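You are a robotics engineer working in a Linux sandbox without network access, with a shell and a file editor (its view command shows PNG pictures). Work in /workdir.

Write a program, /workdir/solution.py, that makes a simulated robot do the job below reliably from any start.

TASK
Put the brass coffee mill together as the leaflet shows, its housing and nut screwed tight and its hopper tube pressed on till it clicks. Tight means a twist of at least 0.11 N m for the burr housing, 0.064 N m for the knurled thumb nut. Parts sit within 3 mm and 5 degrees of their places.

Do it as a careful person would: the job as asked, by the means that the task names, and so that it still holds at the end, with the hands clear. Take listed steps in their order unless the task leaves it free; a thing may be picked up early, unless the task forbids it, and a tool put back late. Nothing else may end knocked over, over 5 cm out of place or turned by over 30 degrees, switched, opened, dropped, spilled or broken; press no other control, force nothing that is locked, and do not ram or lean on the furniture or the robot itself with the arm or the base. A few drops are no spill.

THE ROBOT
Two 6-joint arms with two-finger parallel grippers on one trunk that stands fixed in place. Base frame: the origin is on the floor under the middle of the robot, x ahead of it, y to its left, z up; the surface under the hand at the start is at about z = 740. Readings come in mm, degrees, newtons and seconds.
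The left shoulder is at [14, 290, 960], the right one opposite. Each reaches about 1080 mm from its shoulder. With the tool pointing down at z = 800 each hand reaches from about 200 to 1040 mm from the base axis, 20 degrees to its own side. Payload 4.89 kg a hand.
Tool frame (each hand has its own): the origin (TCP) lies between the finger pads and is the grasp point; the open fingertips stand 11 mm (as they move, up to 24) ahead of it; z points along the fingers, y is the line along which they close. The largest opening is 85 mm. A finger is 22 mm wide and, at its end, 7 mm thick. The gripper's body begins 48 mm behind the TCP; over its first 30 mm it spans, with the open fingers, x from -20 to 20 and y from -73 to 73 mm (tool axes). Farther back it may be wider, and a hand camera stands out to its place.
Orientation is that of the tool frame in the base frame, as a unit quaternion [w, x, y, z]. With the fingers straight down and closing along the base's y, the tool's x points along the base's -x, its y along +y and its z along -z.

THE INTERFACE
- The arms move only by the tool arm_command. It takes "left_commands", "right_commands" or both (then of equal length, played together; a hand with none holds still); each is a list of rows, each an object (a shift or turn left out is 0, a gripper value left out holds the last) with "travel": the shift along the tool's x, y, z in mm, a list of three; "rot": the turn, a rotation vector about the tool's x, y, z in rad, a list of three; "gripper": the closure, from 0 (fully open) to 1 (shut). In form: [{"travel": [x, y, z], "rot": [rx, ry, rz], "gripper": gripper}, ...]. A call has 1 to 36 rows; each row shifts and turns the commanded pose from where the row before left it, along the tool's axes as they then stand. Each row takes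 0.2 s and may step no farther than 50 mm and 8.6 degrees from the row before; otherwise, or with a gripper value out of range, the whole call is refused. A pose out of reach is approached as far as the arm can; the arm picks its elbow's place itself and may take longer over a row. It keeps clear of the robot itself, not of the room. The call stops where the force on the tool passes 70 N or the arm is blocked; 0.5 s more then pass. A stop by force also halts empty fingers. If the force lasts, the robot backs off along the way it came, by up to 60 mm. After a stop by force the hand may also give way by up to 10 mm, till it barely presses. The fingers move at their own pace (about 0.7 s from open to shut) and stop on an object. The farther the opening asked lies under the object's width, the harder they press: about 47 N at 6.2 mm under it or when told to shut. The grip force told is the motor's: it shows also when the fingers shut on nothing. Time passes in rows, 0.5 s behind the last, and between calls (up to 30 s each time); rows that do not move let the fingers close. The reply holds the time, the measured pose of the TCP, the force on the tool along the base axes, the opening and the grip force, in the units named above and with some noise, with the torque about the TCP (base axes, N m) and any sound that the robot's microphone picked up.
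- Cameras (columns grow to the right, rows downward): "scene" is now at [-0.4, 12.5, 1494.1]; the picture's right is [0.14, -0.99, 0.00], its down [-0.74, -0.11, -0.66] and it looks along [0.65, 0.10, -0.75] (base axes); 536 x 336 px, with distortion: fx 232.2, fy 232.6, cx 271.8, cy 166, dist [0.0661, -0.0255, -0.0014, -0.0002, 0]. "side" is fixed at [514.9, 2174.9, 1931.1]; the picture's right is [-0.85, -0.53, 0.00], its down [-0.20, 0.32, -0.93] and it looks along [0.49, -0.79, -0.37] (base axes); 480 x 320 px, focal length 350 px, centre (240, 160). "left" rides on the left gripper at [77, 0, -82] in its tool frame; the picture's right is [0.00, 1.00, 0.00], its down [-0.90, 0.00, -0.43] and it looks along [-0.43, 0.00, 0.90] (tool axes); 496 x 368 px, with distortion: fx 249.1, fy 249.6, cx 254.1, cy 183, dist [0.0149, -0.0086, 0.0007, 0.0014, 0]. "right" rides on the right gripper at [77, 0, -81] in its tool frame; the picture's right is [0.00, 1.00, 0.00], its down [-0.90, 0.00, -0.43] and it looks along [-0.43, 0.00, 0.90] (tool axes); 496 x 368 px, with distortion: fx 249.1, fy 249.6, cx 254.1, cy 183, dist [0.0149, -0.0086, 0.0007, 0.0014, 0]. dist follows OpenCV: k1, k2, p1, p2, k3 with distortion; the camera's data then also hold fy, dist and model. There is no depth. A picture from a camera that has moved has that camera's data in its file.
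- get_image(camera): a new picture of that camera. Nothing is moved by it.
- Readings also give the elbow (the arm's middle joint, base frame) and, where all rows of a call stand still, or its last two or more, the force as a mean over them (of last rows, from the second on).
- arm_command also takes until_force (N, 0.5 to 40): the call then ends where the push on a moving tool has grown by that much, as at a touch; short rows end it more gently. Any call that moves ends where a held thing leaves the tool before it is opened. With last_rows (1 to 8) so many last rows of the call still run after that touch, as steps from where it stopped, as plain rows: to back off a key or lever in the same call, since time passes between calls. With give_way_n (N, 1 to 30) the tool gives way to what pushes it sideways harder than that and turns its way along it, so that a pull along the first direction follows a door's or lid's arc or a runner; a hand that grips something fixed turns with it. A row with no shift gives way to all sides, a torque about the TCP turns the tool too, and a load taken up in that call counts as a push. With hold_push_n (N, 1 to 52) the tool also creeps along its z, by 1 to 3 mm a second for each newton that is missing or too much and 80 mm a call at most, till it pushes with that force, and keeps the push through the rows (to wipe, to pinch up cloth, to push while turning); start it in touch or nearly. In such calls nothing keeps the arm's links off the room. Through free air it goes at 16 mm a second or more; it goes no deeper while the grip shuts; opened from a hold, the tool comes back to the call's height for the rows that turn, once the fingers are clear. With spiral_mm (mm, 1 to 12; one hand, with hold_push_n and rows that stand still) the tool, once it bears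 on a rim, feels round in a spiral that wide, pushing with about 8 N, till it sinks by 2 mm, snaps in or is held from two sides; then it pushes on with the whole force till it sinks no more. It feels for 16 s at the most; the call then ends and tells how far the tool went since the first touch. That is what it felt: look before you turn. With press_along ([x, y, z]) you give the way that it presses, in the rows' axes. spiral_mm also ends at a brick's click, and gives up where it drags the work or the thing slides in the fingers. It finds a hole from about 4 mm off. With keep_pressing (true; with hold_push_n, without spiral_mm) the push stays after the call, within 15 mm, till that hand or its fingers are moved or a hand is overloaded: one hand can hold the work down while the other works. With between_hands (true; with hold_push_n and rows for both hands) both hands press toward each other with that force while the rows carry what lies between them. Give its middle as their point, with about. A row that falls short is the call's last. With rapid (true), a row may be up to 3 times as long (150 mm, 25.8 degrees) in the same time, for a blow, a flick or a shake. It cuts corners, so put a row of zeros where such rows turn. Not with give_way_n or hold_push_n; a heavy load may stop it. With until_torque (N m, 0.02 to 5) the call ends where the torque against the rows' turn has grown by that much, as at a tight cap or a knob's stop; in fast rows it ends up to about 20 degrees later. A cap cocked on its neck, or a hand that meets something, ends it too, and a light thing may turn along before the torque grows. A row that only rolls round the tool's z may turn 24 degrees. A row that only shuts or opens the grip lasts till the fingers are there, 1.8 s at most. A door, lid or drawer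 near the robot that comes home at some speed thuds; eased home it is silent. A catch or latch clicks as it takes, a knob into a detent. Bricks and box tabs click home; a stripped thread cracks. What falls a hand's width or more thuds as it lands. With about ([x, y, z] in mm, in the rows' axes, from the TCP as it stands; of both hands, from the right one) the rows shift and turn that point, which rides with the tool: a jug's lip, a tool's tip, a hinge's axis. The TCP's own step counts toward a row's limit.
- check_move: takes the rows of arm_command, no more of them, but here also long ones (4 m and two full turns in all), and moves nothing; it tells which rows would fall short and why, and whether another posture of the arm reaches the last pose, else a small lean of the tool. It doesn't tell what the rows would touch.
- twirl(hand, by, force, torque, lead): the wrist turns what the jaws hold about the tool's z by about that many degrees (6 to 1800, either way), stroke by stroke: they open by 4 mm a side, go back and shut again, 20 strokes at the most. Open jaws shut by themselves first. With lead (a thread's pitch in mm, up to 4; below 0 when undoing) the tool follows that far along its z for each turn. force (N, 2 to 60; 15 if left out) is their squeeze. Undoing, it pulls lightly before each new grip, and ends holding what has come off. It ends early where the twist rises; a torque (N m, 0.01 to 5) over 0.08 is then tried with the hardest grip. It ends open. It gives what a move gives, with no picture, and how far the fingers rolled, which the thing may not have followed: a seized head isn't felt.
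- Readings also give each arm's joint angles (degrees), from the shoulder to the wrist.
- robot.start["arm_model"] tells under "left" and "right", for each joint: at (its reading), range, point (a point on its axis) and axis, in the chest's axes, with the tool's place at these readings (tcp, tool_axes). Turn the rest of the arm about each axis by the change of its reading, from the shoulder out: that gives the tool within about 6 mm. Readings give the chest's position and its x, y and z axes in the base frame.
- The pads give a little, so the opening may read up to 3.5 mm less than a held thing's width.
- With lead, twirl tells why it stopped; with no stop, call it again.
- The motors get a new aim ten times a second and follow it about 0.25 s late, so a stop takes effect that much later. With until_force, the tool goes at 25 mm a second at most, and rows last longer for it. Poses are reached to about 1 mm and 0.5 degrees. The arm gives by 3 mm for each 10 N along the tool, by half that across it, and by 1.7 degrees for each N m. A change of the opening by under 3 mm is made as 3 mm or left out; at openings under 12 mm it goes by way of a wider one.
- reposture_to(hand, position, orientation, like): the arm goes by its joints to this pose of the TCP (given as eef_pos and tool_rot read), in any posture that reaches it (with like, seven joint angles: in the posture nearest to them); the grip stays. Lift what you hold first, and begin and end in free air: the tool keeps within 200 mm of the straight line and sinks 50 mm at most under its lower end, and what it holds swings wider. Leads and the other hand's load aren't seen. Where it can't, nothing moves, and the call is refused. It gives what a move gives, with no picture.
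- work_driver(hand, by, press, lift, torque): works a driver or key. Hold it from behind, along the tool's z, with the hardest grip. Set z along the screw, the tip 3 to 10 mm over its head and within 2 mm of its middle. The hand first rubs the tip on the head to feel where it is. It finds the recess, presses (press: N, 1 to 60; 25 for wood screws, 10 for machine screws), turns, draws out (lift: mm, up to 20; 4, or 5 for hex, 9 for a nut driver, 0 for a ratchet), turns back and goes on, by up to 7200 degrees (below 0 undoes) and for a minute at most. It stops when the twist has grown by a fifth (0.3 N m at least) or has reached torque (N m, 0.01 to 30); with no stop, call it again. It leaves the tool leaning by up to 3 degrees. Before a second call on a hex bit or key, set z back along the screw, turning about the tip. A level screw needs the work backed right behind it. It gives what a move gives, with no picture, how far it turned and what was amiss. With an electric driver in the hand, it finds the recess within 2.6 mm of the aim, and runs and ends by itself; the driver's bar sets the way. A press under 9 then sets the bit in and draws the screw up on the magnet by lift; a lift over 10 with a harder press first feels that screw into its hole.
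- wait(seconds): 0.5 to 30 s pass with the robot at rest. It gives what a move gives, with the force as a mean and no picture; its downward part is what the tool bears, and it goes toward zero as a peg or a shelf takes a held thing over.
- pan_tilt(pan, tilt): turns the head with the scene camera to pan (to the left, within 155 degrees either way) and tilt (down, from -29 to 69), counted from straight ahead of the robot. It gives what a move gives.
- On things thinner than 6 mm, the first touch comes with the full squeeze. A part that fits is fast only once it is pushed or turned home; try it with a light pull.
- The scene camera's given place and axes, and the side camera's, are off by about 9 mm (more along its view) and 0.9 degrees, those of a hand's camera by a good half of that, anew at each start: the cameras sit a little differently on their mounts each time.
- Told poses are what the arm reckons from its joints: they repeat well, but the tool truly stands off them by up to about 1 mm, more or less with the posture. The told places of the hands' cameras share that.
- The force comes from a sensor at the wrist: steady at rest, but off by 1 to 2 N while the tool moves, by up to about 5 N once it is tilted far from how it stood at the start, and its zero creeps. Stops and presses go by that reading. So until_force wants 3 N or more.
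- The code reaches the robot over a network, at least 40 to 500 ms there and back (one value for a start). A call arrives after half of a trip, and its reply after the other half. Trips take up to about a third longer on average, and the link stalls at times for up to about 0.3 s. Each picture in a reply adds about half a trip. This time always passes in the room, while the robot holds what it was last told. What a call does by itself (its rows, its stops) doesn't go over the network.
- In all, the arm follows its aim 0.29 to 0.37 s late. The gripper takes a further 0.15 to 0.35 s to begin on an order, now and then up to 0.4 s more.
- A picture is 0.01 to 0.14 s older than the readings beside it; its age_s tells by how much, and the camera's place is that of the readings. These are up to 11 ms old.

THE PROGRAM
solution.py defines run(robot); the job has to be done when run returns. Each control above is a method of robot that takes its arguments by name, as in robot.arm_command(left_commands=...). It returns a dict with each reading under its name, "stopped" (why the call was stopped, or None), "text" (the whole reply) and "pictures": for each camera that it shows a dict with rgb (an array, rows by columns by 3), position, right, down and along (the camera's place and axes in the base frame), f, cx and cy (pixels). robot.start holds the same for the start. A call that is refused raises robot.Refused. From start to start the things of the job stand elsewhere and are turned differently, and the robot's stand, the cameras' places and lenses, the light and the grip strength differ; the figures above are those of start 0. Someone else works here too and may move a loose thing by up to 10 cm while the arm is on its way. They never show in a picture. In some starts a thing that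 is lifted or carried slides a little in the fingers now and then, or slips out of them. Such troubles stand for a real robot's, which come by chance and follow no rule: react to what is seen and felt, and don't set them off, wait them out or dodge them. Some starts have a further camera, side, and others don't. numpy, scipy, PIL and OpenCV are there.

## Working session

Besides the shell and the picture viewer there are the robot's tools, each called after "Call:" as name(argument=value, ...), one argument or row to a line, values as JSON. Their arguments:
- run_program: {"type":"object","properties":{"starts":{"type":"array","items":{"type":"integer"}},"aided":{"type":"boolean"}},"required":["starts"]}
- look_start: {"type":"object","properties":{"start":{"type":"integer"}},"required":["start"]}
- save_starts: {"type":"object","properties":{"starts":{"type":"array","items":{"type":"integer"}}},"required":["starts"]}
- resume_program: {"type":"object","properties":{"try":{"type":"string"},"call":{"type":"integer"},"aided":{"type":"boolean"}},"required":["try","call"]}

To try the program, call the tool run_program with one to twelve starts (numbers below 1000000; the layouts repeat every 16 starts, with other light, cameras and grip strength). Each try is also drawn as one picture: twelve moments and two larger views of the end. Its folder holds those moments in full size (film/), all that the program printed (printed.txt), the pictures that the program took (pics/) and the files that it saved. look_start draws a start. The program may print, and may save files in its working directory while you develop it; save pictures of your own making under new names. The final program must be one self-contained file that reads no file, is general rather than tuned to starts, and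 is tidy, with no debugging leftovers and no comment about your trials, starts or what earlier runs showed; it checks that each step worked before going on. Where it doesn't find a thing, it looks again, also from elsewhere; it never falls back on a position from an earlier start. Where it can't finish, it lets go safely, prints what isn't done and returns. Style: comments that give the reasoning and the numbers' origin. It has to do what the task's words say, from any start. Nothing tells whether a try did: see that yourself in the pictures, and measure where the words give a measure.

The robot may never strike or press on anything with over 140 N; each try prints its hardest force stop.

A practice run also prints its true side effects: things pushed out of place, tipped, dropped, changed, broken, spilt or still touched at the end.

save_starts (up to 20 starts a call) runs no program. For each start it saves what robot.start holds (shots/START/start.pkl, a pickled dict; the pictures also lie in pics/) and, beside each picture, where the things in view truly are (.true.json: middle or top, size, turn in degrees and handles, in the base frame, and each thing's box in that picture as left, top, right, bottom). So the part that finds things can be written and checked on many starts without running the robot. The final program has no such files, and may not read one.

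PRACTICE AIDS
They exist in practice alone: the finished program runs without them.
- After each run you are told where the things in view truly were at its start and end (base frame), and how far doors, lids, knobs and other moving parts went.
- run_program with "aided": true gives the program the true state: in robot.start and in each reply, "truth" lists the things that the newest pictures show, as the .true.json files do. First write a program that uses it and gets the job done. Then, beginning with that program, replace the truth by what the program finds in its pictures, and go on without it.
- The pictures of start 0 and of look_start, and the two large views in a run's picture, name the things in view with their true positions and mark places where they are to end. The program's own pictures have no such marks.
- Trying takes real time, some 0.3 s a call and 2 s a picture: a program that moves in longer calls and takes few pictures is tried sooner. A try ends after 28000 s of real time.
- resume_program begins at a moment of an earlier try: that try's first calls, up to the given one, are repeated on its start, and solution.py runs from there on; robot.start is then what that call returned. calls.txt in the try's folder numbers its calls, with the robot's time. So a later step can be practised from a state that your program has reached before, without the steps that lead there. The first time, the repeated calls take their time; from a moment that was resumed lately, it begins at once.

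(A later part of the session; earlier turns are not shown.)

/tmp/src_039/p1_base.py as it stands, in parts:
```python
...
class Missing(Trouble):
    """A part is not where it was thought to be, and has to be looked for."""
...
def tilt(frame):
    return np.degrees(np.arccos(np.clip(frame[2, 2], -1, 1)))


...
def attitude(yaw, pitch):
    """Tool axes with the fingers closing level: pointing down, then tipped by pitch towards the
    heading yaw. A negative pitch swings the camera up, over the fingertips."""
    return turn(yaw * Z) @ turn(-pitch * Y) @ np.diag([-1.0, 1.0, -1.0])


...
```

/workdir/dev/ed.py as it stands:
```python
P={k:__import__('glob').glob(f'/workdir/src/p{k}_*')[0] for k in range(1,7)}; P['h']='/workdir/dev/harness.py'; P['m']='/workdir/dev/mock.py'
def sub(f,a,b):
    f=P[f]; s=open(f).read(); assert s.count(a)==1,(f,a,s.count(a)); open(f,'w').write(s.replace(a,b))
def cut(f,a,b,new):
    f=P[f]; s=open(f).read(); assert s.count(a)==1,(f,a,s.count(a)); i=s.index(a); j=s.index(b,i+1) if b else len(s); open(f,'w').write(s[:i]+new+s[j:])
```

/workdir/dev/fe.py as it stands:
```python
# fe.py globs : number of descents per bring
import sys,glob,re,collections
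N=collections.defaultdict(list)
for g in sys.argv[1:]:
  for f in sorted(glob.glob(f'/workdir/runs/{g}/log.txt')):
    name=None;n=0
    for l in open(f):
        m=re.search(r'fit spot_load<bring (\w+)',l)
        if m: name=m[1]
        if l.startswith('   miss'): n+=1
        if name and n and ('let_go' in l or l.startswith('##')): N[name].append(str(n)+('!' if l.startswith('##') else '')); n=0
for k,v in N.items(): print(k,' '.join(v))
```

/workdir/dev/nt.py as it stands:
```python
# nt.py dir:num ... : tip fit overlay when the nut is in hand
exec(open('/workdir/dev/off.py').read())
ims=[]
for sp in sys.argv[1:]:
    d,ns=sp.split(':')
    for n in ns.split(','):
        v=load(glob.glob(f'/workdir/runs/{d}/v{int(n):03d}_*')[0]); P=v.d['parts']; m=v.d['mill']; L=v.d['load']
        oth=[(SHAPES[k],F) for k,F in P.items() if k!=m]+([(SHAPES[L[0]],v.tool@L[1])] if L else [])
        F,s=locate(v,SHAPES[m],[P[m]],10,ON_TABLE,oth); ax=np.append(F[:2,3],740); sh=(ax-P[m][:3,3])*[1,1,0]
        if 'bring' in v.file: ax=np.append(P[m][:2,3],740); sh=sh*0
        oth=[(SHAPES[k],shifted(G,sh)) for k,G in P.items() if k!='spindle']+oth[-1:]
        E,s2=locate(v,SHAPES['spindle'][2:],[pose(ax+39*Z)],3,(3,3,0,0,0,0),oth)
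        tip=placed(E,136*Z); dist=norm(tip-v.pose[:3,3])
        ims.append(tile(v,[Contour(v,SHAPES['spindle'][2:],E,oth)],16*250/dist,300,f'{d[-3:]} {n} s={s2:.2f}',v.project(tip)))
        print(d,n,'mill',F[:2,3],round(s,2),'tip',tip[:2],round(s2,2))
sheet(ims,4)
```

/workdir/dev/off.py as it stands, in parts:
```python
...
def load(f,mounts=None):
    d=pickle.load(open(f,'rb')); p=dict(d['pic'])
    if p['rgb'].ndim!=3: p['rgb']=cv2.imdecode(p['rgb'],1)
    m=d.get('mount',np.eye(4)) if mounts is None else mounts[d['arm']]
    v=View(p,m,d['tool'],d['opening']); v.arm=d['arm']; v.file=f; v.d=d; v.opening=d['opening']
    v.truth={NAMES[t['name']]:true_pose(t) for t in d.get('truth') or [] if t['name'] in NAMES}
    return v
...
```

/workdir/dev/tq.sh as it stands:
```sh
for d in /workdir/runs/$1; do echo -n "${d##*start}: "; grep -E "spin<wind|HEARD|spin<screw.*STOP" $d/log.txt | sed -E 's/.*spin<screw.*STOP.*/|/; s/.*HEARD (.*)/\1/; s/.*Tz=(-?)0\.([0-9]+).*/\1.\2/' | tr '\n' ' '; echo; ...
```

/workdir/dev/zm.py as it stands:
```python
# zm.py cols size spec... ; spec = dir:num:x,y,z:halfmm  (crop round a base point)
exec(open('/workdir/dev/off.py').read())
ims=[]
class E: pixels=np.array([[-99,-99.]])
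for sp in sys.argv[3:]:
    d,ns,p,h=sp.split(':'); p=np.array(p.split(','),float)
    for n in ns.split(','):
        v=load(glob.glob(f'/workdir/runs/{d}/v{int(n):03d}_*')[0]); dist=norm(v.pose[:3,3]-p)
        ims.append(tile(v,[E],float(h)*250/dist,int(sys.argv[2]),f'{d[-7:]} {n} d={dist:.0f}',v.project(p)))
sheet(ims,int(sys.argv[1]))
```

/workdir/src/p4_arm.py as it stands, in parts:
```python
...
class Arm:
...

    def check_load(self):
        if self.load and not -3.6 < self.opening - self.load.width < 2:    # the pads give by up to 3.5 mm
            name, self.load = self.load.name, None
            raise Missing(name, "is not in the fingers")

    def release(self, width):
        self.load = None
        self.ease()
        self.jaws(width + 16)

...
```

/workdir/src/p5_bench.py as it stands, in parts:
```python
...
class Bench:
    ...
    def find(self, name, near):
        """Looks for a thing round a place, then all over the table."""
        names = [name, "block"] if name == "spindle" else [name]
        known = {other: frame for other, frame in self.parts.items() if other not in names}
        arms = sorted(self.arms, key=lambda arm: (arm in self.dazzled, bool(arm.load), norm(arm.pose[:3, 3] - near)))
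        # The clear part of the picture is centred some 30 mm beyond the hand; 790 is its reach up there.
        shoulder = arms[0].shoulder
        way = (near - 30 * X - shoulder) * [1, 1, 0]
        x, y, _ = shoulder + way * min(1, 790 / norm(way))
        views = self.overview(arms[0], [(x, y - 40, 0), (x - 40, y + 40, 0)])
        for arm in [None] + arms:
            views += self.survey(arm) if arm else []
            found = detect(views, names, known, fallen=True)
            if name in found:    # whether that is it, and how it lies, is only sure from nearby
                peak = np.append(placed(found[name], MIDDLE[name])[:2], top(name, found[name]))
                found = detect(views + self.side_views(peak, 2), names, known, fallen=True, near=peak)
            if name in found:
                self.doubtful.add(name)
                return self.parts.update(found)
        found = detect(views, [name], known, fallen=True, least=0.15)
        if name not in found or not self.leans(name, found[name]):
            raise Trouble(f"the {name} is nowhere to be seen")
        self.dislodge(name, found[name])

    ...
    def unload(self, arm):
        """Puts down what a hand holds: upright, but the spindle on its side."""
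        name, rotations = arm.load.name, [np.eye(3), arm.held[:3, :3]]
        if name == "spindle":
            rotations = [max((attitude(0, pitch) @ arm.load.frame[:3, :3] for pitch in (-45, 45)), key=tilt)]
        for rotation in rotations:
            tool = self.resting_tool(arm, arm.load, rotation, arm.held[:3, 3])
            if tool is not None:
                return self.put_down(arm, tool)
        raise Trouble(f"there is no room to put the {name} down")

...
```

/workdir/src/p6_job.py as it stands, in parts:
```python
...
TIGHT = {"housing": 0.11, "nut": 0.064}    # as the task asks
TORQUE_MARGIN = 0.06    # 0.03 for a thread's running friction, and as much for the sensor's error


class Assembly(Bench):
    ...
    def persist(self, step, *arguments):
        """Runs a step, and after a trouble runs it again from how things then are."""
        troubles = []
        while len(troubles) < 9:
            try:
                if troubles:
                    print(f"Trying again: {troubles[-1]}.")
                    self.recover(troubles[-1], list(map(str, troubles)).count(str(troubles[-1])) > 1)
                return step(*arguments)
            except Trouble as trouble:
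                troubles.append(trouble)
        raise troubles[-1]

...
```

Call:
resume_program(
  try="039_start223",
  call=121,
  aided=true,
)

```text
start 223: the program ran to its end; ended at 252 s after 2 calls; force stops 0; side effects: gmill spindle is still touched; picture: runs/041_start223/film.png
truly, at the start (base frame, mm): mill cup middle [802.0, 173.0, 762.0], turned -159.0 degrees; burr spindle middle [830.0, 30.0, 813.0], turned -103.0 degrees; ring burr middle [650.0, 14.0, 752.0], turned -130.0 degrees; domed lid middle [774.0, 510.0, 750.0], turned 157.0 degrees; mill crank middle [600.0, 219.0, 756.0], turned 56.0 degrees; burr housing middle [848.0, 334.0, 756.0], turned -27.0 degrees; hopper tube middle [689.0, 371.0, 765.0], turned 23.0 degrees; knurled thumb nut middle [950.0, -168.0, 746.0], turned 40.0 degrees; spindle block middle [830.0, 30.0, 749.0], turned -103.0 degrees
truly, at the end (base frame, mm): mill cup middle [607.0, -57.0, 762.0], turned 171.0 degrees; burr spindle middle [613.0, 45.0, 841.0], turned 104.0 degrees; ring burr middle [650.0, 14.0, 752.0], turned -130.0 degrees; domed lid middle [774.0, 510.0, 750.0], turned 157.0 degrees; mill crank middle [600.0, 219.0, 756.0], turned 56.0 degrees; burr housing middle [607.0, -57.0, 793.0], turned 61.0 degrees; hopper tube middle [689.0, 371.0, 765.0], turned 23.0 degrees; spindle block middle [614.0, 82.0, 749.0], turned 9.0 degrees
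[612.8, 22.7, 918.3] 5.2
[('burr spindle', [613.0, 45.0, 841.0], [772.0, 910.0], 27, 104.0), ('spindle block', [614.0, 82.0, 749.0], [740.0, 759.0], 0, 9.0)]
[('burr spindle', [614.0, 45.0, 841.0], [772.0, 909.0], 27, 104.0), ('spindle block', [614.0, 82.0, 749.0], [740.0, 759.0], 0, 9.0)]
```

```bash
cd /workdir && cat > /tmp/e.py <<'EOF'
exec(open('/workdir/dev/ed.py').read())
cut(4,"    def check_load(self):","    def release(",'''    def check_load(self):
        """The pads give by up to 3.5 mm, and a spindle may have slid on to its thinner end."""
        if self.load:
            name, _, width = self.load
            if not (3 if name == "spindle" else width - 3.6) < self.opening < width + 2:
                self.load = None
                raise Missing(name, "is not in the fingers")

''')
sub(5,'''            rotations = [max((attitude(0, pitch) @ arm.load.frame[:3, :3] for pitch in (-45, 45)), key=tilt)]
''','''            rotations = [attitude(0, pitch) @ arm.load.frame[:3, :3] for pitch in (-45, 0, 20, 45)]
            rotations.sort(key=lambda rotation: abs(tilt(rotation) - 90))
''')
sub(5,'''            if name in found:
                self.doubtful.add(name)
                return self.parts.update(found)
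''','''            self.parts.update(found)
            if name in found:
                return self.doubtful.add(name)
''')
sub(6,"while len(troubles) < 9:","while len(troubles) < ATTEMPTS:")
sub(6,"TORQUE_MARGIN = 0.06 ","ATTEMPTS = 14    # for one step; getting a fallen part back may take four or five\nTORQUE_MARGIN = 0.06 ")
s=open(P[6]).read()
a='ATTEMPTS = 14    # for one step; getting a fallen part back may take four or five\n'
s=s.replace(a,'').replace("as much for the sensor's error\n","as much for the sensor's error\n"+a); open(P[6],'w').write(s)
EOF
python3 /tmp/e.py; sed -n '/^KNOB_ANGLE/,/^class/p' src/p6_job.py; sed -n '/Done: put the ring/,/Done: press/p' runs/039_start223/log.txt | grep -E "fit spot_load|##" | cut -c1-140; dev/build.sh dev; rm -rf /tmp/src_042; cp -r src /tmp/src_042
```

```text
KNOB_ANGLE = 16    # between the crank and the middle of two shut fingers that touch its knob
STROKE = 320.0     # of the wrist's 350 degrees
TIGHT = {"housing": 0.11, "nut": 0.064}    # as the task asks
TORQUE_MARGIN = 0.06    # 0.03 for a thread's running friction, and as much for the sensor's error
ATTEMPTS = 14    # for one step; getting a fallen part back may take four or five


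class Assembly(Bench):
## t=746 Done: put the ring burr in
   fit spot_load<bring tube s=0.71 [637.74  10.2  793.52] tilt [-0.29  0.24] hd 135.1 moved [ -4.2  -10.25 -25.67]
## t=792 Trying again: the tube has moved in the fingers.
   fit spot_load<bring tube s=0.74 [660.6   -5.12 820.23] tilt [0.04 0.37] hd 120.4 moved [-6.91 -7.57  0.26]
   fit spot_load<bring tube s=0.78 [607.63 -58.87 924.46] tilt [ 0.61 -0.03] hd 120.6 moved [-7.53 -7.17  0.13]
## t=873 Done: press the hopper tube on
1939 solution.py
```

Call:
run_program(
  starts=[224,225,226,227,228,229,230,231,232,233,234,235],
)

```text
start 224: the program ran to its end; ended at 904 s after 391 calls; force stops 0; side effects: none; picture: runs/042_start224/film.png
truly, at the start (base frame, mm): mill cup middle [889.0, -241.0, 762.0], turned 7.0 degrees; burr spindle middle [818.0, -107.0, 813.0], turned -99.0 degrees; ring burr middle [609.0, 146.0, 752.0], turned -84.0 degrees; domed lid middle [659.0, 333.0, 750.0], turned 157.0 degrees; mill crank middle [688.0, -244.0, 756.0], turned -55.0 degrees; burr housing middle [836.0, 11.0, 756.0], turned -113.0 degrees; hopper tube middle [602.0, 75.0, 765.0], turned -7.0 degrees; knurled thumb nut middle [565.0, -159.0, 746.0], turned -163.0 degrees
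truly, at the end (base frame, mm): mill cup middle [637.0, -20.0, 762.0], turned 9.0 degrees; burr spindle middle [637.0, -21.0, 847.0], turned -174.0 degrees; ring burr middle [637.0, -20.0, 807.0], turned -86.0 degrees; domed lid middle [637.0, -21.0, 881.0], turned -158.0 degrees; mill crank middle [600.0, -25.0, 907.0], turned -174.0 degrees; burr housing middle [637.0, -20.0, 793.0], turned -155.0 degrees; hopper tube middle [637.0, -20.0, 839.0], turned -107.0 degrees; knurled thumb nut middle [636.0, -21.0, 912.0], turned 9.0 degrees
t=380 Trying again: the tube is not in the fingers.
t=903 end cpu 65 calls 387

start 225: the program ran to its end; ended at 863 s after 379 calls; force stops 0; side effects: none; picture: runs/042_start225/film.png
truly, at the start (base frame, mm): mill cup middle [830.0, 261.0, 762.0], turned 178.0 degrees; burr spindle middle [807.0, -154.0, 813.0], turned -70.0 degrees; ring burr middle [672.0, -62.0, 752.0], turned 77.0 degrees; domed lid middle [762.0, 68.0, 750.0], turned 72.0 degrees; mill crank middle [789.0, -306.0, 756.0], turned -71.0 degrees; burr housing middle [843.0, -51.0, 756.0], turned -63.0 degrees; hopper tube middle [690.0, 222.0, 765.0], turned 138.0 degrees; knurled thumb nut middle [891.0, 104.0, 746.0], turned -115.0 degrees; spindle block middle [807.0, -154.0, 749.0], turned -70.0 degrees
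truly, at the end (base frame, mm): mill cup middle [627.0, 13.0, 762.0], turned 117.0 degrees; burr spindle middle [627.0, 13.0, 847.0], turned -170.0 degrees; ring burr middle [627.0, 13.0, 807.0], turned 77.0 degrees; domed lid middle [627.0, 13.0, 881.0], turned 57.0 degrees; mill crank middle [591.0, 6.0, 907.0], turned -170.0 degrees; burr housing middle [627.0, 13.0, 793.0], turned -124.0 degrees; hopper tube middle [627.0, 13.0, 839.0], turned 44.0 degrees; knurled thumb nut middle [626.0, 13.0, 912.0], turned 76.0 degrees
t=458 Trying again: the lid is not where it was.
t=862 end cpu 66 calls 376

start 226: the program ran to its end; ended at 872 s after 390 calls; force stops 0; side effects: none; picture: runs/042_start226/film.png
truly, at the start (base frame, mm): mill cup middle [852.0, -196.0, 762.0], turned -36.0 degrees; burr spindle middle [684.0, -5.0, 813.0], turned -101.0 degrees; ring burr middle [588.0, 124.0, 752.0], turned 45.0 degrees; domed lid middle [613.0, 450.0, 750.0], turned -66.0 degrees; mill crank middle [810.0, -89.0, 756.0], turned -20.0 degrees; burr housing middle [715.0, 203.0, 756.0], turned 108.0 degrees; hopper tube middle [848.0, 181.0, 765.0], turned -15.0 degrees; knurled thumb nut middle [721.0, 67.0, 746.0], turned -47.0 degrees; spindle block middle [684.0, -5.0, 749.0], turned -101.0 degrees
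truly, at the end (base frame, mm): mill cup middle [560.0, -40.0, 762.0], turned 51.0 degrees; ring burr middle [561.0, -40.0, 807.0], turned 91.0 degrees; domed lid middle [561.0, -40.0, 881.0], turned -21.0 degrees; mill crank middle [593.0, -57.0, 907.0], turned -29.0 degrees; burr housing middle [560.0, -40.0, 793.0], turned -105.0 degrees; hopper tube middle [560.0, -40.0, 839.0], turned 59.0 degrees; knurled thumb nut middle [562.0, -40.0, 912.0], turned -165.0 degrees
t=56 Trying again: the cup is not where it was.
t=871 end cpu 77 calls 387

start 227: the program ran to its end; ended at 710 s after 357 calls; force stops 0; side effects: none; picture: runs/042_start227/film.png
truly, at the start (base frame, mm): mill cup middle [815.0, -75.0, 762.0], turned 157.0 degrees; burr spindle middle [957.0, 9.0, 813.0], turned -69.0 degrees; ring burr middle [838.0, 46.0, 752.0], turned 167.0 degrees; domed lid middle [686.0, 90.0, 750.0], turned -143.0 degrees; mill crank middle [905.0, -259.0, 756.0], turned -167.0 degrees; burr housing middle [682.0, 1.0, 756.0], turned 145.0 degrees; hopper tube middle [903.0, 228.0, 765.0], turned 134.0 degrees; knurled thumb nut middle [924.0, 125.0, 746.0], turned 69.0 degrees; spindle block middle [957.0, 9.0, 749.0], turned -69.0 degrees
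truly, at the end (base frame, mm): mill cup middle [677.0, -93.0, 762.0], turned 157.0 degrees; burr spindle middle [677.0, -93.0, 847.0], turned -85.0 degrees; ring burr middle [678.0, -93.0, 807.0], turned -152.0 degrees; domed lid middle [677.0, -92.0, 881.0], turned -131.0 degrees; mill crank middle [640.0, -96.0, 907.0], turned -175.0 degrees; burr housing middle [677.0, -93.0, 793.0], turned 175.0 degrees; hopper tube middle [677.0, -93.0, 839.0], turned 58.0 degrees; knurled thumb nut middle [676.0, -93.0, 912.0], turned -74.0 degrees
t=710 end cpu 58 calls 353

start 228: the program ran to its end; ended at 854 s after 422 calls; force stops 0; side effects: none; picture: runs/042_start228/film.png
truly, at the start (base frame, mm): mill cup middle [816.0, 189.0, 762.0], turned -2.0 degrees; burr spindle middle [817.0, -201.0, 813.0], turned -126.0 degrees; ring burr middle [610.0, -179.0, 752.0], turned 165.0 degrees; domed lid middle [631.0, -68.0, 750.0], turned -17.0 degrees; mill crank middle [565.0, -391.0, 756.0], turned -112.0 degrees; burr housing middle [710.0, 23.0, 756.0], turned -76.0 degrees; hopper tube middle [512.0, -10.0, 765.0], turned 88.0 degrees; knurled thumb nut middle [707.0, -238.0, 746.0], turned -138.0 degrees; spindle block middle [817.0, -200.0, 749.0], turned -126.0 degrees
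truly, at the end (base frame, mm): mill cup middle [618.0, 24.0, 762.0], turned -33.0 degrees; domed lid middle [619.0, 24.0, 881.0], turned -61.0 degrees; mill crank middle [609.0, -11.0, 907.0], turned -106.0 degrees; burr housing middle [618.0, 24.0, 793.0], turned -78.0 degrees; hopper tube middle [618.0, 24.0, 839.0], turned -175.0 degrees; knurled thumb nut middle [619.0, 23.0, 912.0], turned -4.0 degrees
t=92 Trying again: the housing is not in the fingers.
t=390 Trying again: the tube is not in the fingers.
t=610 Trying again: the nut is not in the fingers.
t=853 end cpu 84 calls 416

start 229: the program ran to its end; ended at 754 s after 355 calls; force stops 0; side effects: none; picture: runs/042_start229/film.png
truly, at the start (base frame, mm): mill cup middle [625.0, -144.0, 762.0], turned -110.0 degrees; burr spindle middle [669.0, 46.0, 813.0], turned -59.0 degrees; ring burr middle [816.0, 193.0, 752.0], turned -101.0 degrees; domed lid middle [589.0, 231.0, 750.0], turned -165.0 degrees; mill crank middle [800.0, 261.0, 756.0], turned -23.0 degrees; burr housing middle [727.0, 165.0, 756.0], turned 114.0 degrees; hopper tube middle [764.0, 345.0, 765.0], turned -15.0 degrees; knurled thumb nut middle [533.0, 43.0, 746.0], turned 12.0 degrees; spindle block middle [668.0, 46.0, 749.0], turned -59.0 degrees
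truly, at the end (base frame, mm): mill cup middle [623.0, -142.0, 762.0], turned -108.0 degrees; burr spindle middle [623.0, -143.0, 847.0], turned -94.0 degrees; ring burr middle [623.0, -142.0, 807.0], turned -127.0 degrees; domed lid middle [623.0, -143.0, 881.0], turned -1.0 degrees; mill crank middle [586.0, -140.0, 907.0], turned 175.0 degrees; burr housing middle [623.0, -142.0, 793.0], turned -77.0 degrees; hopper tube middle [623.0, -142.0, 839.0], turned -175.0 degrees; knurled thumb nut middle [622.0, -143.0, 912.0], turned 22.0 degrees
t=431 Trying again: the lid is not in the fingers.
t=754 end cpu 70 calls 350

start 230: the program ran to its end; ended at 1039 s after 428 calls; force stops 0; side effects: none; picture: runs/042_start230/film.png
truly, at the start (base frame, mm): mill cup middle [779.0, 4.0, 762.0], turned 1.0 degrees; burr spindle middle [918.0, -119.0, 813.0], turned -96.0 degrees; ring burr middle [817.0, -99.0, 752.0], turned 25.0 degrees; domed lid middle [756.0, 215.0, 750.0], turned 135.0 degrees; mill crank middle [804.0, -228.0, 756.0], turned 19.0 degrees; burr housing middle [853.0, 143.0, 756.0], turned -44.0 degrees; hopper tube middle [653.0, 32.0, 765.0], turned 80.0 degrees; knurled thumb nut middle [948.0, 56.0, 746.0], turned 142.0 degrees
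truly, at the end (base frame, mm): mill cup middle [666.0, -82.0, 762.0], turned -1.0 degrees; domed lid middle [666.0, -82.0, 881.0], turned 164.0 degrees; mill crank middle [629.0, -82.0, 907.0], turned -180.0 degrees; burr housing middle [666.0, -82.0, 793.0], turned 163.0 degrees; hopper tube middle [666.0, -82.0, 839.0], turned 56.0 degrees; knurled thumb nut middle [665.0, -82.0, 912.0], turned -122.0 degrees
t=741 Trying again: the nut does not go in.
t=1038 end cpu 65 calls 424

start 231: the program ran to its end; ended at 726 s after 344 calls; force stops 0; side effects: none; picture: runs/042_start231/film.png
truly, at the start (base frame, mm): mill cup middle [810.0, 150.0, 762.0], turned -42.0 degrees; burr spindle middle [664.0, -55.0, 813.0], turned -80.0 degrees; ring burr middle [707.0, -240.0, 752.0], turned -149.0 degrees; domed lid middle [582.0, 126.0, 750.0], turned 85.0 degrees; mill crank middle [507.0, -76.0, 756.0], turned 161.0 degrees; burr housing middle [586.0, 277.0, 756.0], turned 80.0 degrees; hopper tube middle [682.0, 130.0, 765.0], turned 50.0 degrees; knurled thumb nut middle [743.0, -33.0, 746.0], turned 19.0 degrees; spindle block middle [664.0, -55.0, 749.0], turned -80.0 degrees
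truly, at the end (base frame, mm): mill cup middle [558.0, 32.0, 762.0], turned 21.0 degrees; burr spindle middle [558.0, 32.0, 847.0], turned -142.0 degrees; ring burr middle [558.0, 32.0, 807.0], turned 106.0 degrees; domed lid middle [558.0, 32.0, 881.0], turned 113.0 degrees; mill crank middle [535.0, 61.0, 907.0], turned 128.0 degrees; burr housing middle [558.0, 32.0, 793.0], turned 112.0 degrees; hopper tube middle [558.0, 32.0, 839.0], turned 179.0 degrees; knurled thumb nut middle [557.0, 33.0, 912.0], turned 11.0 degrees
t=725 end cpu 61 calls 340

start 232: the program ran to its end; ended at 670 s after 324 calls; force stops 0; side effects: none; picture: runs/042_start232/film.png
truly, at the start (base frame, mm): mill cup middle [627.0, 138.0, 762.0], turned -147.0 degrees; burr spindle middle [659.0, -31.0, 813.0], turned -117.0 degrees; ring burr middle [528.0, -56.0, 752.0], turned 120.0 degrees; domed lid middle [750.0, 133.0, 750.0], turned 141.0 degrees; mill crank middle [732.0, -210.0, 756.0], turned -124.0 degrees; burr housing middle [704.0, 406.0, 756.0], turned 176.0 degrees; hopper tube middle [601.0, 359.0, 765.0], turned -160.0 degrees; knurled thumb nut middle [821.0, 202.0, 746.0], turned 157.0 degrees; spindle block middle [659.0, -31.0, 749.0], turned -117.0 degrees
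truly, at the end (base frame, mm): mill cup middle [623.0, 139.0, 762.0], turned -141.0 degrees; burr spindle middle [624.0, 139.0, 847.0], turned 167.0 degrees; ring burr middle [624.0, 139.0, 807.0], turned 39.0 degrees; domed lid middle [623.0, 139.0, 881.0], turned -172.0 degrees; mill crank middle [615.0, 103.0, 907.0], turned -103.0 degrees; burr housing middle [623.0, 139.0, 793.0], turned -117.0 degrees; hopper tube middle [623.0, 139.0, 839.0], turned -75.0 degrees; knurled thumb nut middle [624.0, 138.0, 912.0], turned 24.0 degrees
t=670 end cpu 57 calls 320

start 233: the program ran to its end; ended at 980 s after 433 calls; force stops 0; side effects: none; picture: runs/042_start233/film.png
truly, at the start (base frame, mm): mill cup middle [643.0, 276.0, 762.0], turned 131.0 degrees; burr spindle middle [729.0, 134.0, 813.0], turned -100.0 degrees; ring burr middle [634.0, 140.0, 752.0], turned -176.0 degrees; domed lid middle [516.0, 318.0, 750.0], turned -148.0 degrees; mill crank middle [775.0, 243.0, 756.0], turned 17.0 degrees; burr housing middle [679.0, 542.0, 756.0], turned -73.0 degrees; hopper tube middle [671.0, 406.0, 765.0], turned 81.0 degrees; knurled thumb nut middle [553.0, 155.0, 746.0], turned 94.0 degrees; spindle block middle [729.0, 135.0, 749.0], turned -100.0 degrees
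truly, at the end (base frame, mm): mill cup middle [639.0, 1.0, 762.0], turned 70.0 degrees; ring burr middle [639.0, 1.0, 807.0], turned -77.0 degrees; domed lid middle [639.0, 0.0, 881.0], turned -52.0 degrees; mill crank middle [603.0, -6.0, 907.0], turned -170.0 degrees; burr housing middle [639.0, 1.0, 793.0], turned -34.0 degrees; hopper tube middle [639.0, 1.0, 839.0], turned -78.0 degrees; knurled thumb nut middle [638.0, 0.0, 912.0], turned -121.0 degrees
t=297 Trying again: the ring is not in the fingers.
t=495 Trying again: the lid is not in the fingers.
t=662 Trying again: the nut is not in the fingers.
t=979 end cpu 73 calls 427

start 234: the program ran to its end; ended at 1018 s after 448 calls; force stops 0; side effects: none; picture: runs/042_start234/film.png
truly, at the start (base frame, mm): mill cup middle [704.0, 115.0, 762.0], turned -47.0 degrees; burr spindle middle [664.0, -48.0, 813.0], turned -74.0 degrees; ring burr middle [798.0, 106.0, 752.0], turned 114.0 degrees; domed lid middle [868.0, 237.0, 750.0], turned 139.0 degrees; mill crank middle [563.0, -153.0, 756.0], turned -53.0 degrees; burr housing middle [899.0, 140.0, 756.0], turned 129.0 degrees; hopper tube middle [667.0, 250.0, 765.0], turned -70.0 degrees; knurled thumb nut middle [630.0, 96.0, 746.0], turned 2.0 degrees; spindle block middle [664.0, -48.0, 749.0], turned -74.0 degrees
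truly, at the end (base frame, mm): mill cup middle [557.0, 31.0, 762.0], turned -49.0 degrees; domed lid middle [557.0, 30.0, 881.0], turned 17.0 degrees; mill crank middle [522.0, 21.0, 907.0], turned -166.0 degrees; burr housing middle [557.0, 31.0, 793.0], turned 55.0 degrees; hopper tube middle [557.0, 31.0, 839.0], turned 171.0 degrees; knurled thumb nut middle [557.0, 30.0, 912.0], turned -51.0 degrees
t=110 Trying again: the housing is not in the fingers.
t=327 Trying again: the ring is not where it was.
t=425 Trying again: the tube is not in the fingers.
t=488 Trying again: the tube is not in the fingers.
t=713 Trying again: the crank is not in the fingers.
t=1018 end cpu 93 calls 440

start 235: the program ran to its end; ended at 706 s after 338 calls; force stops 0; side effects: none; picture: runs/042_start235/film.png
truly, at the start (base frame, mm): mill cup middle [722.0, 293.0, 762.0], turned -77.0 degrees; burr spindle middle [855.0, -143.0, 813.0], turned -61.0 degrees; ring burr middle [790.0, -52.0, 752.0], turned 23.0 degrees; domed lid middle [886.0, 54.0, 750.0], turned -118.0 degrees; mill crank middle [639.0, -152.0, 756.0], turned -52.0 degrees; burr housing middle [832.0, 169.0, 756.0], turned 73.0 degrees; hopper tube middle [683.0, -20.0, 765.0], turned 114.0 degrees; knurled thumb nut middle [788.0, 30.0, 746.0], turned -150.0 degrees; spindle block middle [855.0, -143.0, 749.0], turned -61.0 degrees
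truly, at the end (base frame, mm): mill cup middle [619.0, 63.0, 762.0], turned -134.0 degrees; burr spindle middle [618.0, 63.0, 847.0], turned 18.0 degrees; ring burr middle [619.0, 62.0, 807.0], turned 37.0 degrees; domed lid middle [619.0, 62.0, 881.0], turned -58.0 degrees; mill crank middle [584.0, 51.0, 907.0], turned -162.0 degrees; burr housing middle [619.0, 63.0, 793.0], turned -99.0 degrees; hopper tube middle [619.0, 63.0, 839.0], turned -60.0 degrees; knurled thumb nut middle [618.0, 62.0, 912.0], turned -156.0 degrees
t=706 end cpu 59 calls 334
```

```bash
cd /workdir; python3 dev/fe.py '042*'; dev/tq.sh '042*' | sed -E 's/\| [-. 0-9]* (\.[0-9]+) $/| \1/' | tr '\n' ';'; echo; for s in 230; do sed -n '/Done: put the crank on/,/fit_nut/p' runs/042_start$s/log.txt | grep -E "fit spot|^v|rise|feed|##|miss" | grep -v -e "centre<feed" | sed -E 's/daim=\[[^]]*\] //; s/ q7=.*F=/ F=/; s/Tz.*STOP.*/STOP/; s/ Tz.*//' | awk '/feed|miss/{n++; if(n>3 && $0 !~ /STOP/) next} /##/{n=0} {print}' | cut -c1-125; done; awk '/travel</{match($0,/da=[0-9.]+/); d=substr($0,RSTART+3,RLENGTH-3); if(d>1.2 && $0!~/n=36/) print FILENAME,$1,d}' runs/042*/log.txt | head
```

```text
housing 1 1 1 1 1 1 1 1 1 1 1 1
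spindle 1 1 1 1 1 1 1 1 1 1 1 1
ring 2 2 2 2 2 2 2 2 2 2 2 2
tube 2 2 2 2 2 2 2 2 2 2 2 2
lid 2 2 2 2 2 2 2 2 2 2 2 2
crank 2 2 2 2 2 2 2 4 2 2 2 2
nut 1 1 1 1 1 1 11! 1 1 1 1 1 1
224: | .28 snap | .14;225: | .33 snap | .16;226: | .28 snap | .13;227: | .29 snap | .21;228: | .33 thud, thud snap | .13;229: | .18 snap | .14;230: | .33 snap | .23;231: | .32 snap | .13;232: | .19 snap | .15;233: | .29 snap thud | .11;234: | .31 snap | .22;235: | .31 snap | .13;
## t=613 Done: put the crank on
v057 reach_for<take  sq=-28
   fit spot<reach_for nut s=0.93 [947.58  56.27 739.81] tilt [0. 0.] hd -0.0 moved [ 0.58  2.54 -0.18]
v058 reach_for<take  sq=-28
   fit spot<reach_for nut s=0.94 [947.2   56.27 739.59] tilt [0. 0.] hd -0.0 moved [-0.38  0.   -0.22]
v059 views_of_load<bring  sq=-28
   fit spot<spot_mill mill up to the lid s=0.77 [666.95 -82.63 739.38] tilt [0. 0.] hd 0.1 moved [-0.81 -0.44 -0.62]
   fit spot_load<bring nut s=0.77 [648.36 -10.18 904.64] tilt [0.4  0.05] hd -15.1 moved [ 0.07 -0.3  -0.  ]
v060 bring<set_on  sq=-28
   fit spot_load<bring nut s=0.74 [662.29 -62.16 932.74] tilt [0.42 0.05] hd -15.1 moved [-0.37  0.12 -0.  ]
   fit spot_spindle<bring ? s=0.68 [666.94 -81.72 779.  ] tilt [0. 0.] hd 0.0 moved [-0.01  0.91  0.  ]
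c259 t=656.4 l feed<bring n=7 p=[665.4 -75.  948.7] da=0.4 yaw=-255.2 F=[ 0.8  0.5 -0.5]
   miss [-0.02  0.07] lean [-0.63 -0.06]
c262 t=661.2 l feed<bring n=6 p=[665.4 -74.7 944.4] da=0.0 yaw=-255.2 F=[0.7 0.6 1.1] STOP
c268 t=670.3 l feed<bring n=6 p=[665.2 -75.6 944.8] da=0.0 yaw=-255.2 F=[ 0.3 -0.1  0. ] STOP
c274 t=679.3 l feed<bring n=6 p=[665.1 -76.  944.8] da=0.0 yaw=-255.2 F=[1.1 0.5 0.3] STOP
c278 t=685.6 l feed<bring n=6 p=[665.9 -75.1 944.5] da=0.0 yaw=-255.3 F=[0.9 0.4 0.8] STOP
c284 t=694.6 l feed<bring n=6 p=[665.6 -75.3 944.5] da=0.0 yaw=-255.2 F=[-0.3 -0.3  0.5] STOP
c290 t=703.5 l feed<bring n=6 p=[664.5 -74.9 946.4] da=0.0 yaw=-255.2 F=[-0.5  0.3 -0.2] STOP
c295 t=710.9 l feed<bring n=7 p=[665.4 -74.2 948.7] da=0.0 yaw=-255.2 F=[0.8 0.6 0.2] STOP
c300 t=718.4 l feed<bring n=8 p=[666.2 -75.7 949.5] da=0.0 yaw=-255.2 F=[0.7 0.3 0.4] STOP
c303 t=724.0 l feed<bring n=8 p=[664.5 -74.4 944.1] da=0.0 yaw=-255.2 F=[0.5 0.  0.5] STOP
c309 t=733.1 l feed<bring n=8 p=[665.6 -75.  949.9] da=0.0 yaw=-255.1 F=[0.5 0.3 0.8] STOP
c313 t=739.5 l feed<bring n=8 p=[665.7 -74.1 947.8] da=0.0 yaw=-255.5 F=[0.7 0.5 1. ] STOP
## t=741 Trying again: the nut does not go in.
v061 put_down<unload  sq=-28
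   fit spot<put_down nut s=0.94 [ 679.72 -229.58  739.78] tilt [ 0. -0.] hd 75.0 moved [-0.26  0.01 -0.22]
v062 reach_for<take  sq=-28
   fit spot<reach_for nut s=0.90 [ 680.1  -229.27  739.7 ] tilt [ 0. -0.] hd 75.0 moved [ 0.38  0.31 -0.08]
v063 reach_for<take  sq=-28
   fit spot<reach_for nut s=0.92 [ 680.11 -229.26  739.59] tilt [ 0. -0.] hd 75.0 moved [ 0.01  0.01 -0.11]
v064 views_of_load<bring  sq=-28
   fit spot<spot_mill mill up to the lid s=0.77 [665.8  -82.89 740.04] tilt [0. 0.] hd -0.0 moved [-1.15 -0.27  0.04]
   fit spot_load<bring nut s=0.84 [ 705.2  -148.58  904.59] tilt [-0.03  0.1 ] hd -30.2 moved [ 0.47 -0.63  0.  ]
v065 bring<set_on  sq=-28
   fit spot_load<bring nut s=0.84 [675.5  -98.65 932.38] tilt [-0.17  0.16] hd -30.7 moved [-0.43  0.78 -0.  ]
   fit spot_spindle<bring ? s=0.77 [665.88 -81.62 779.  ] tilt [0. 0.] hd 0.0 moved [0.08 1.27 0.  ]
c335 t=808.6 r feed<bring n=7 p=[670.  -87.7 947. ] da=0.5 yaw=-60.8 F=[-0.2 -0.4 -0.1]
   miss [-0.01  0.12] lean [ 0.47 -0.26]
c338 t=813.7 r feed<bring n=6 p=[669.  -88.6 938.6] da=0.0 yaw=-61.0 F=[-0.2 -0.8  1.2] STOP
v066 let_go<bring  sq=-28
   fit spot<let_go nut s=0.88 [665.94 -81.68 911.43] tilt [-0.  0.] hd -30.7 moved [ 0.15  1.21 -0.07]
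   fit spot_spindle<let_go ? s=0.93 [665.74 -81.85 779.  ] tilt [0. 0.] hd 0.0 moved [-0.06  1.04  0.  ]
v067 side_views<sits  sq=-28
   fit spot<spot_mill mill up to the lid s=0.83 [666.39 -83.35 740.3 ] tilt [0. 0.] hd -0.1 moved [ 0.59 -0.46  0.3 ]
```

```bash
cd /workdir && grep -E "^c(252|253|254|26[0-3]|29[0-9]|30[0-4]|31[4-9]) " runs/042_start230/log.txt | sed -E 's/ da=.* w=/ w=/; s/Tz=[^ ]*//; s/STOP stopped in row ([0-9]+).*/STOP\1/; s/<[a-z_]*//' | cut -c1-130; python3 dev/zm.py 3 330 042_start230:59:648,-10,915:30 042_start230:60:664,-70,925:30 042_start230:65:670,-90,925:30
```

```text
c252 t=638.9 l jaws n=1 p=[943.9  62.1 768.2] daim=[-0.3  0.4 -0.3] w=20.0 g=40.8 F=[0.64 0.73 0.06]   
c253 t=640.7 l take n=3 p=[943.8  62.1 792.8] daim=[-0.2  0.4  0.1] w=20.0 g=40.7 F=[ 0.7  0.9 -0.7]   
c254 t=647.0 l travel n=24 p=[646.6  -3.6 933.3] daim=[0.2 0.4 0.4] w=20.0 g=40.9 F=[ 0.9  1.  -0.3]   
c260 t=657.9 l centre n=1 p=[665.4 -74.8 948.6] daim=[ 0.1 -0.2 -0. ] w=20.0 g=41.1 F=[ 0.8  0.7 -0.4]   
c261 t=659.2 l centre n=1 p=[665.5 -74.8 948.5] daim=[-0.  -0.2  0.1] w=20.0 g=40.8 F=[0.9 1.  0.1]   
c262 t=661.2 l feed n=6 p=[665.4 -74.7 944.4] daim=[0. 0. 0.] w=20.0 g=40.6 F=[0.7 0.6 1.1]  STOP5
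c263 t=662.6 l feed n=1 p=[665.2 -74.8 947.7] daim=[0.2 0.1 0.8] w=20.0 g=40.7 F=[ 0.9  0.5 -2.3]   
c290 t=703.5 l feed n=6 p=[664.5 -74.9 946.4] daim=[0. 0. 0.] w=19.5 g=41.3 F=[-0.5  0.3 -0.2]  STOP4
c291 t=704.8 l feed n=1 p=[664.8 -74.  950. ] daim=[-0.3 -0.9 -0.6] w=19.5 g=40.9 F=[ 1.   0.9 -0.5]   
c292 t=706.4 l feed n=2 p=[666.3 -74.9 950. ] daim=[-0.8 -0.2 -0.3] w=19.5 g=41.1 F=[ 0.2  0.7 -0.7]   
c293 t=707.7 l centre n=1 p=[665.2 -74.9 949.9] daim=[-0.8 -0.2 -0.2] w=19.5 g=40.9 F=[ 0.5  0.7 -0.5]   
c294 t=709.1 l centre n=1 p=[665.2 -74.9 949.9] daim=[-0.8 -0.2 -0.2] w=19.5 g=40.9 F=[ 1.   0.6 -0.6]   
c295 t=710.9 l feed n=7 p=[665.4 -74.2 948.7] daim=[0. 0. 0.] w=19.5 g=40.6 F=[0.8 0.6 0.2]  STOP4
c296 t=712.2 l feed n=1 p=[665.2 -74.5 951.7] daim=[ 0.2  0.3 -0. ] w=19.5 g=40.6 F=[ 1.   0.4 -1. ]   
c297 t=713.8 l feed n=2 p=[664.7 -75.7 951.9] daim=[0.9 0.4 0.2] w=19.5 g=40.3 F=[ 0.8  0.4 -0.3]   
c298 t=715.2 l centre n=1 p=[665.8 -75.8 951.8] daim=[0.8 0.5 0.3] w=19.5 g=40.7 F=[ 0.8  0.8 -0.3]   
c299 t=716.5 l centre n=1 p=[665.9 -75.8 951.8] daim=[0.7 0.5 0.3] w=19.5 g=41.1 F=[ 0.6  0.4 -0.9]   
c300 t=718.4 l feed n=8 p=[666.2 -75.7 949.5] daim=[0. 0. 0.] w=19.5 g=40.8 F=[0.7 0.3 0.4]  STOP5
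c301 t=719.8 l feed n=1 p=[665.9 -75.6 952.4] daim=[ 0.3 -0.1  0.1] w=19.5 g=40.8 F=[ 1.1  0.5 -0.7]   
c302 t=721.5 l feed n=3 p=[665.5 -74.7 951.6] daim=[-0.  -0.1 -0.1] w=19.5 g=41.2 F=[ 1.   0.8 -0.5]   
c303 t=724.0 l feed n=8 p=[664.5 -74.4 944.1] daim=[0. 0. 0.] w=19.5 g=40.8 F=[0.5 0.  0.5]  STOP7
c304 t=725.4 l feed n=1 p=[665.5 -74.8 950.2] daim=[-1.   0.4  1.3] w=19.5 g=41.0 F=[-0.4  0.2 -3.9]   
c314 t=740.9 l feed n=1 p=[665.4 -74.6 951.5] daim=[0.3 0.5 0.1] w=19.5 g=41.2 F=[ 1.2  0.7 -0.7]   
c315 t=742.3 r jaws n=1 p=[ 429.7 -559.8 1060.5] daim=[ 0.3 -0.2 -0.5] w=85.2 g=0.0 F=[-0.03  0.13  0.32]   
c316 t=756.3 l travel n=36 p=[ 610.6 -133.9  981.6] daim=[  62.7  -97.5 -173. ] w=19.2 g=40.6 F=[ 0.7  0.2 -0.6]   
c317 t=762.1 l travel n=23 p=[ 672.5 -232.1  808.6] daim=[0.8 0.7 0. ] w=19.2 g=40.9 F=[-1.3  0.2  0.2]   
c318 t=763.6 l trim n=2 p=[ 673.6 -231.   808.6] daim=[-0.3 -0.4  0.1] w=19.2 g=40.7 F=[-1.1  0.3  0.2]   
c319 t=767.6 l put_down n=18 p=[ 673.4 -231.   774.1] daim=[0. 0. 0.] w=19.2 g=40.7 F=[-1.2  0.2  1.2]  STOP15
```

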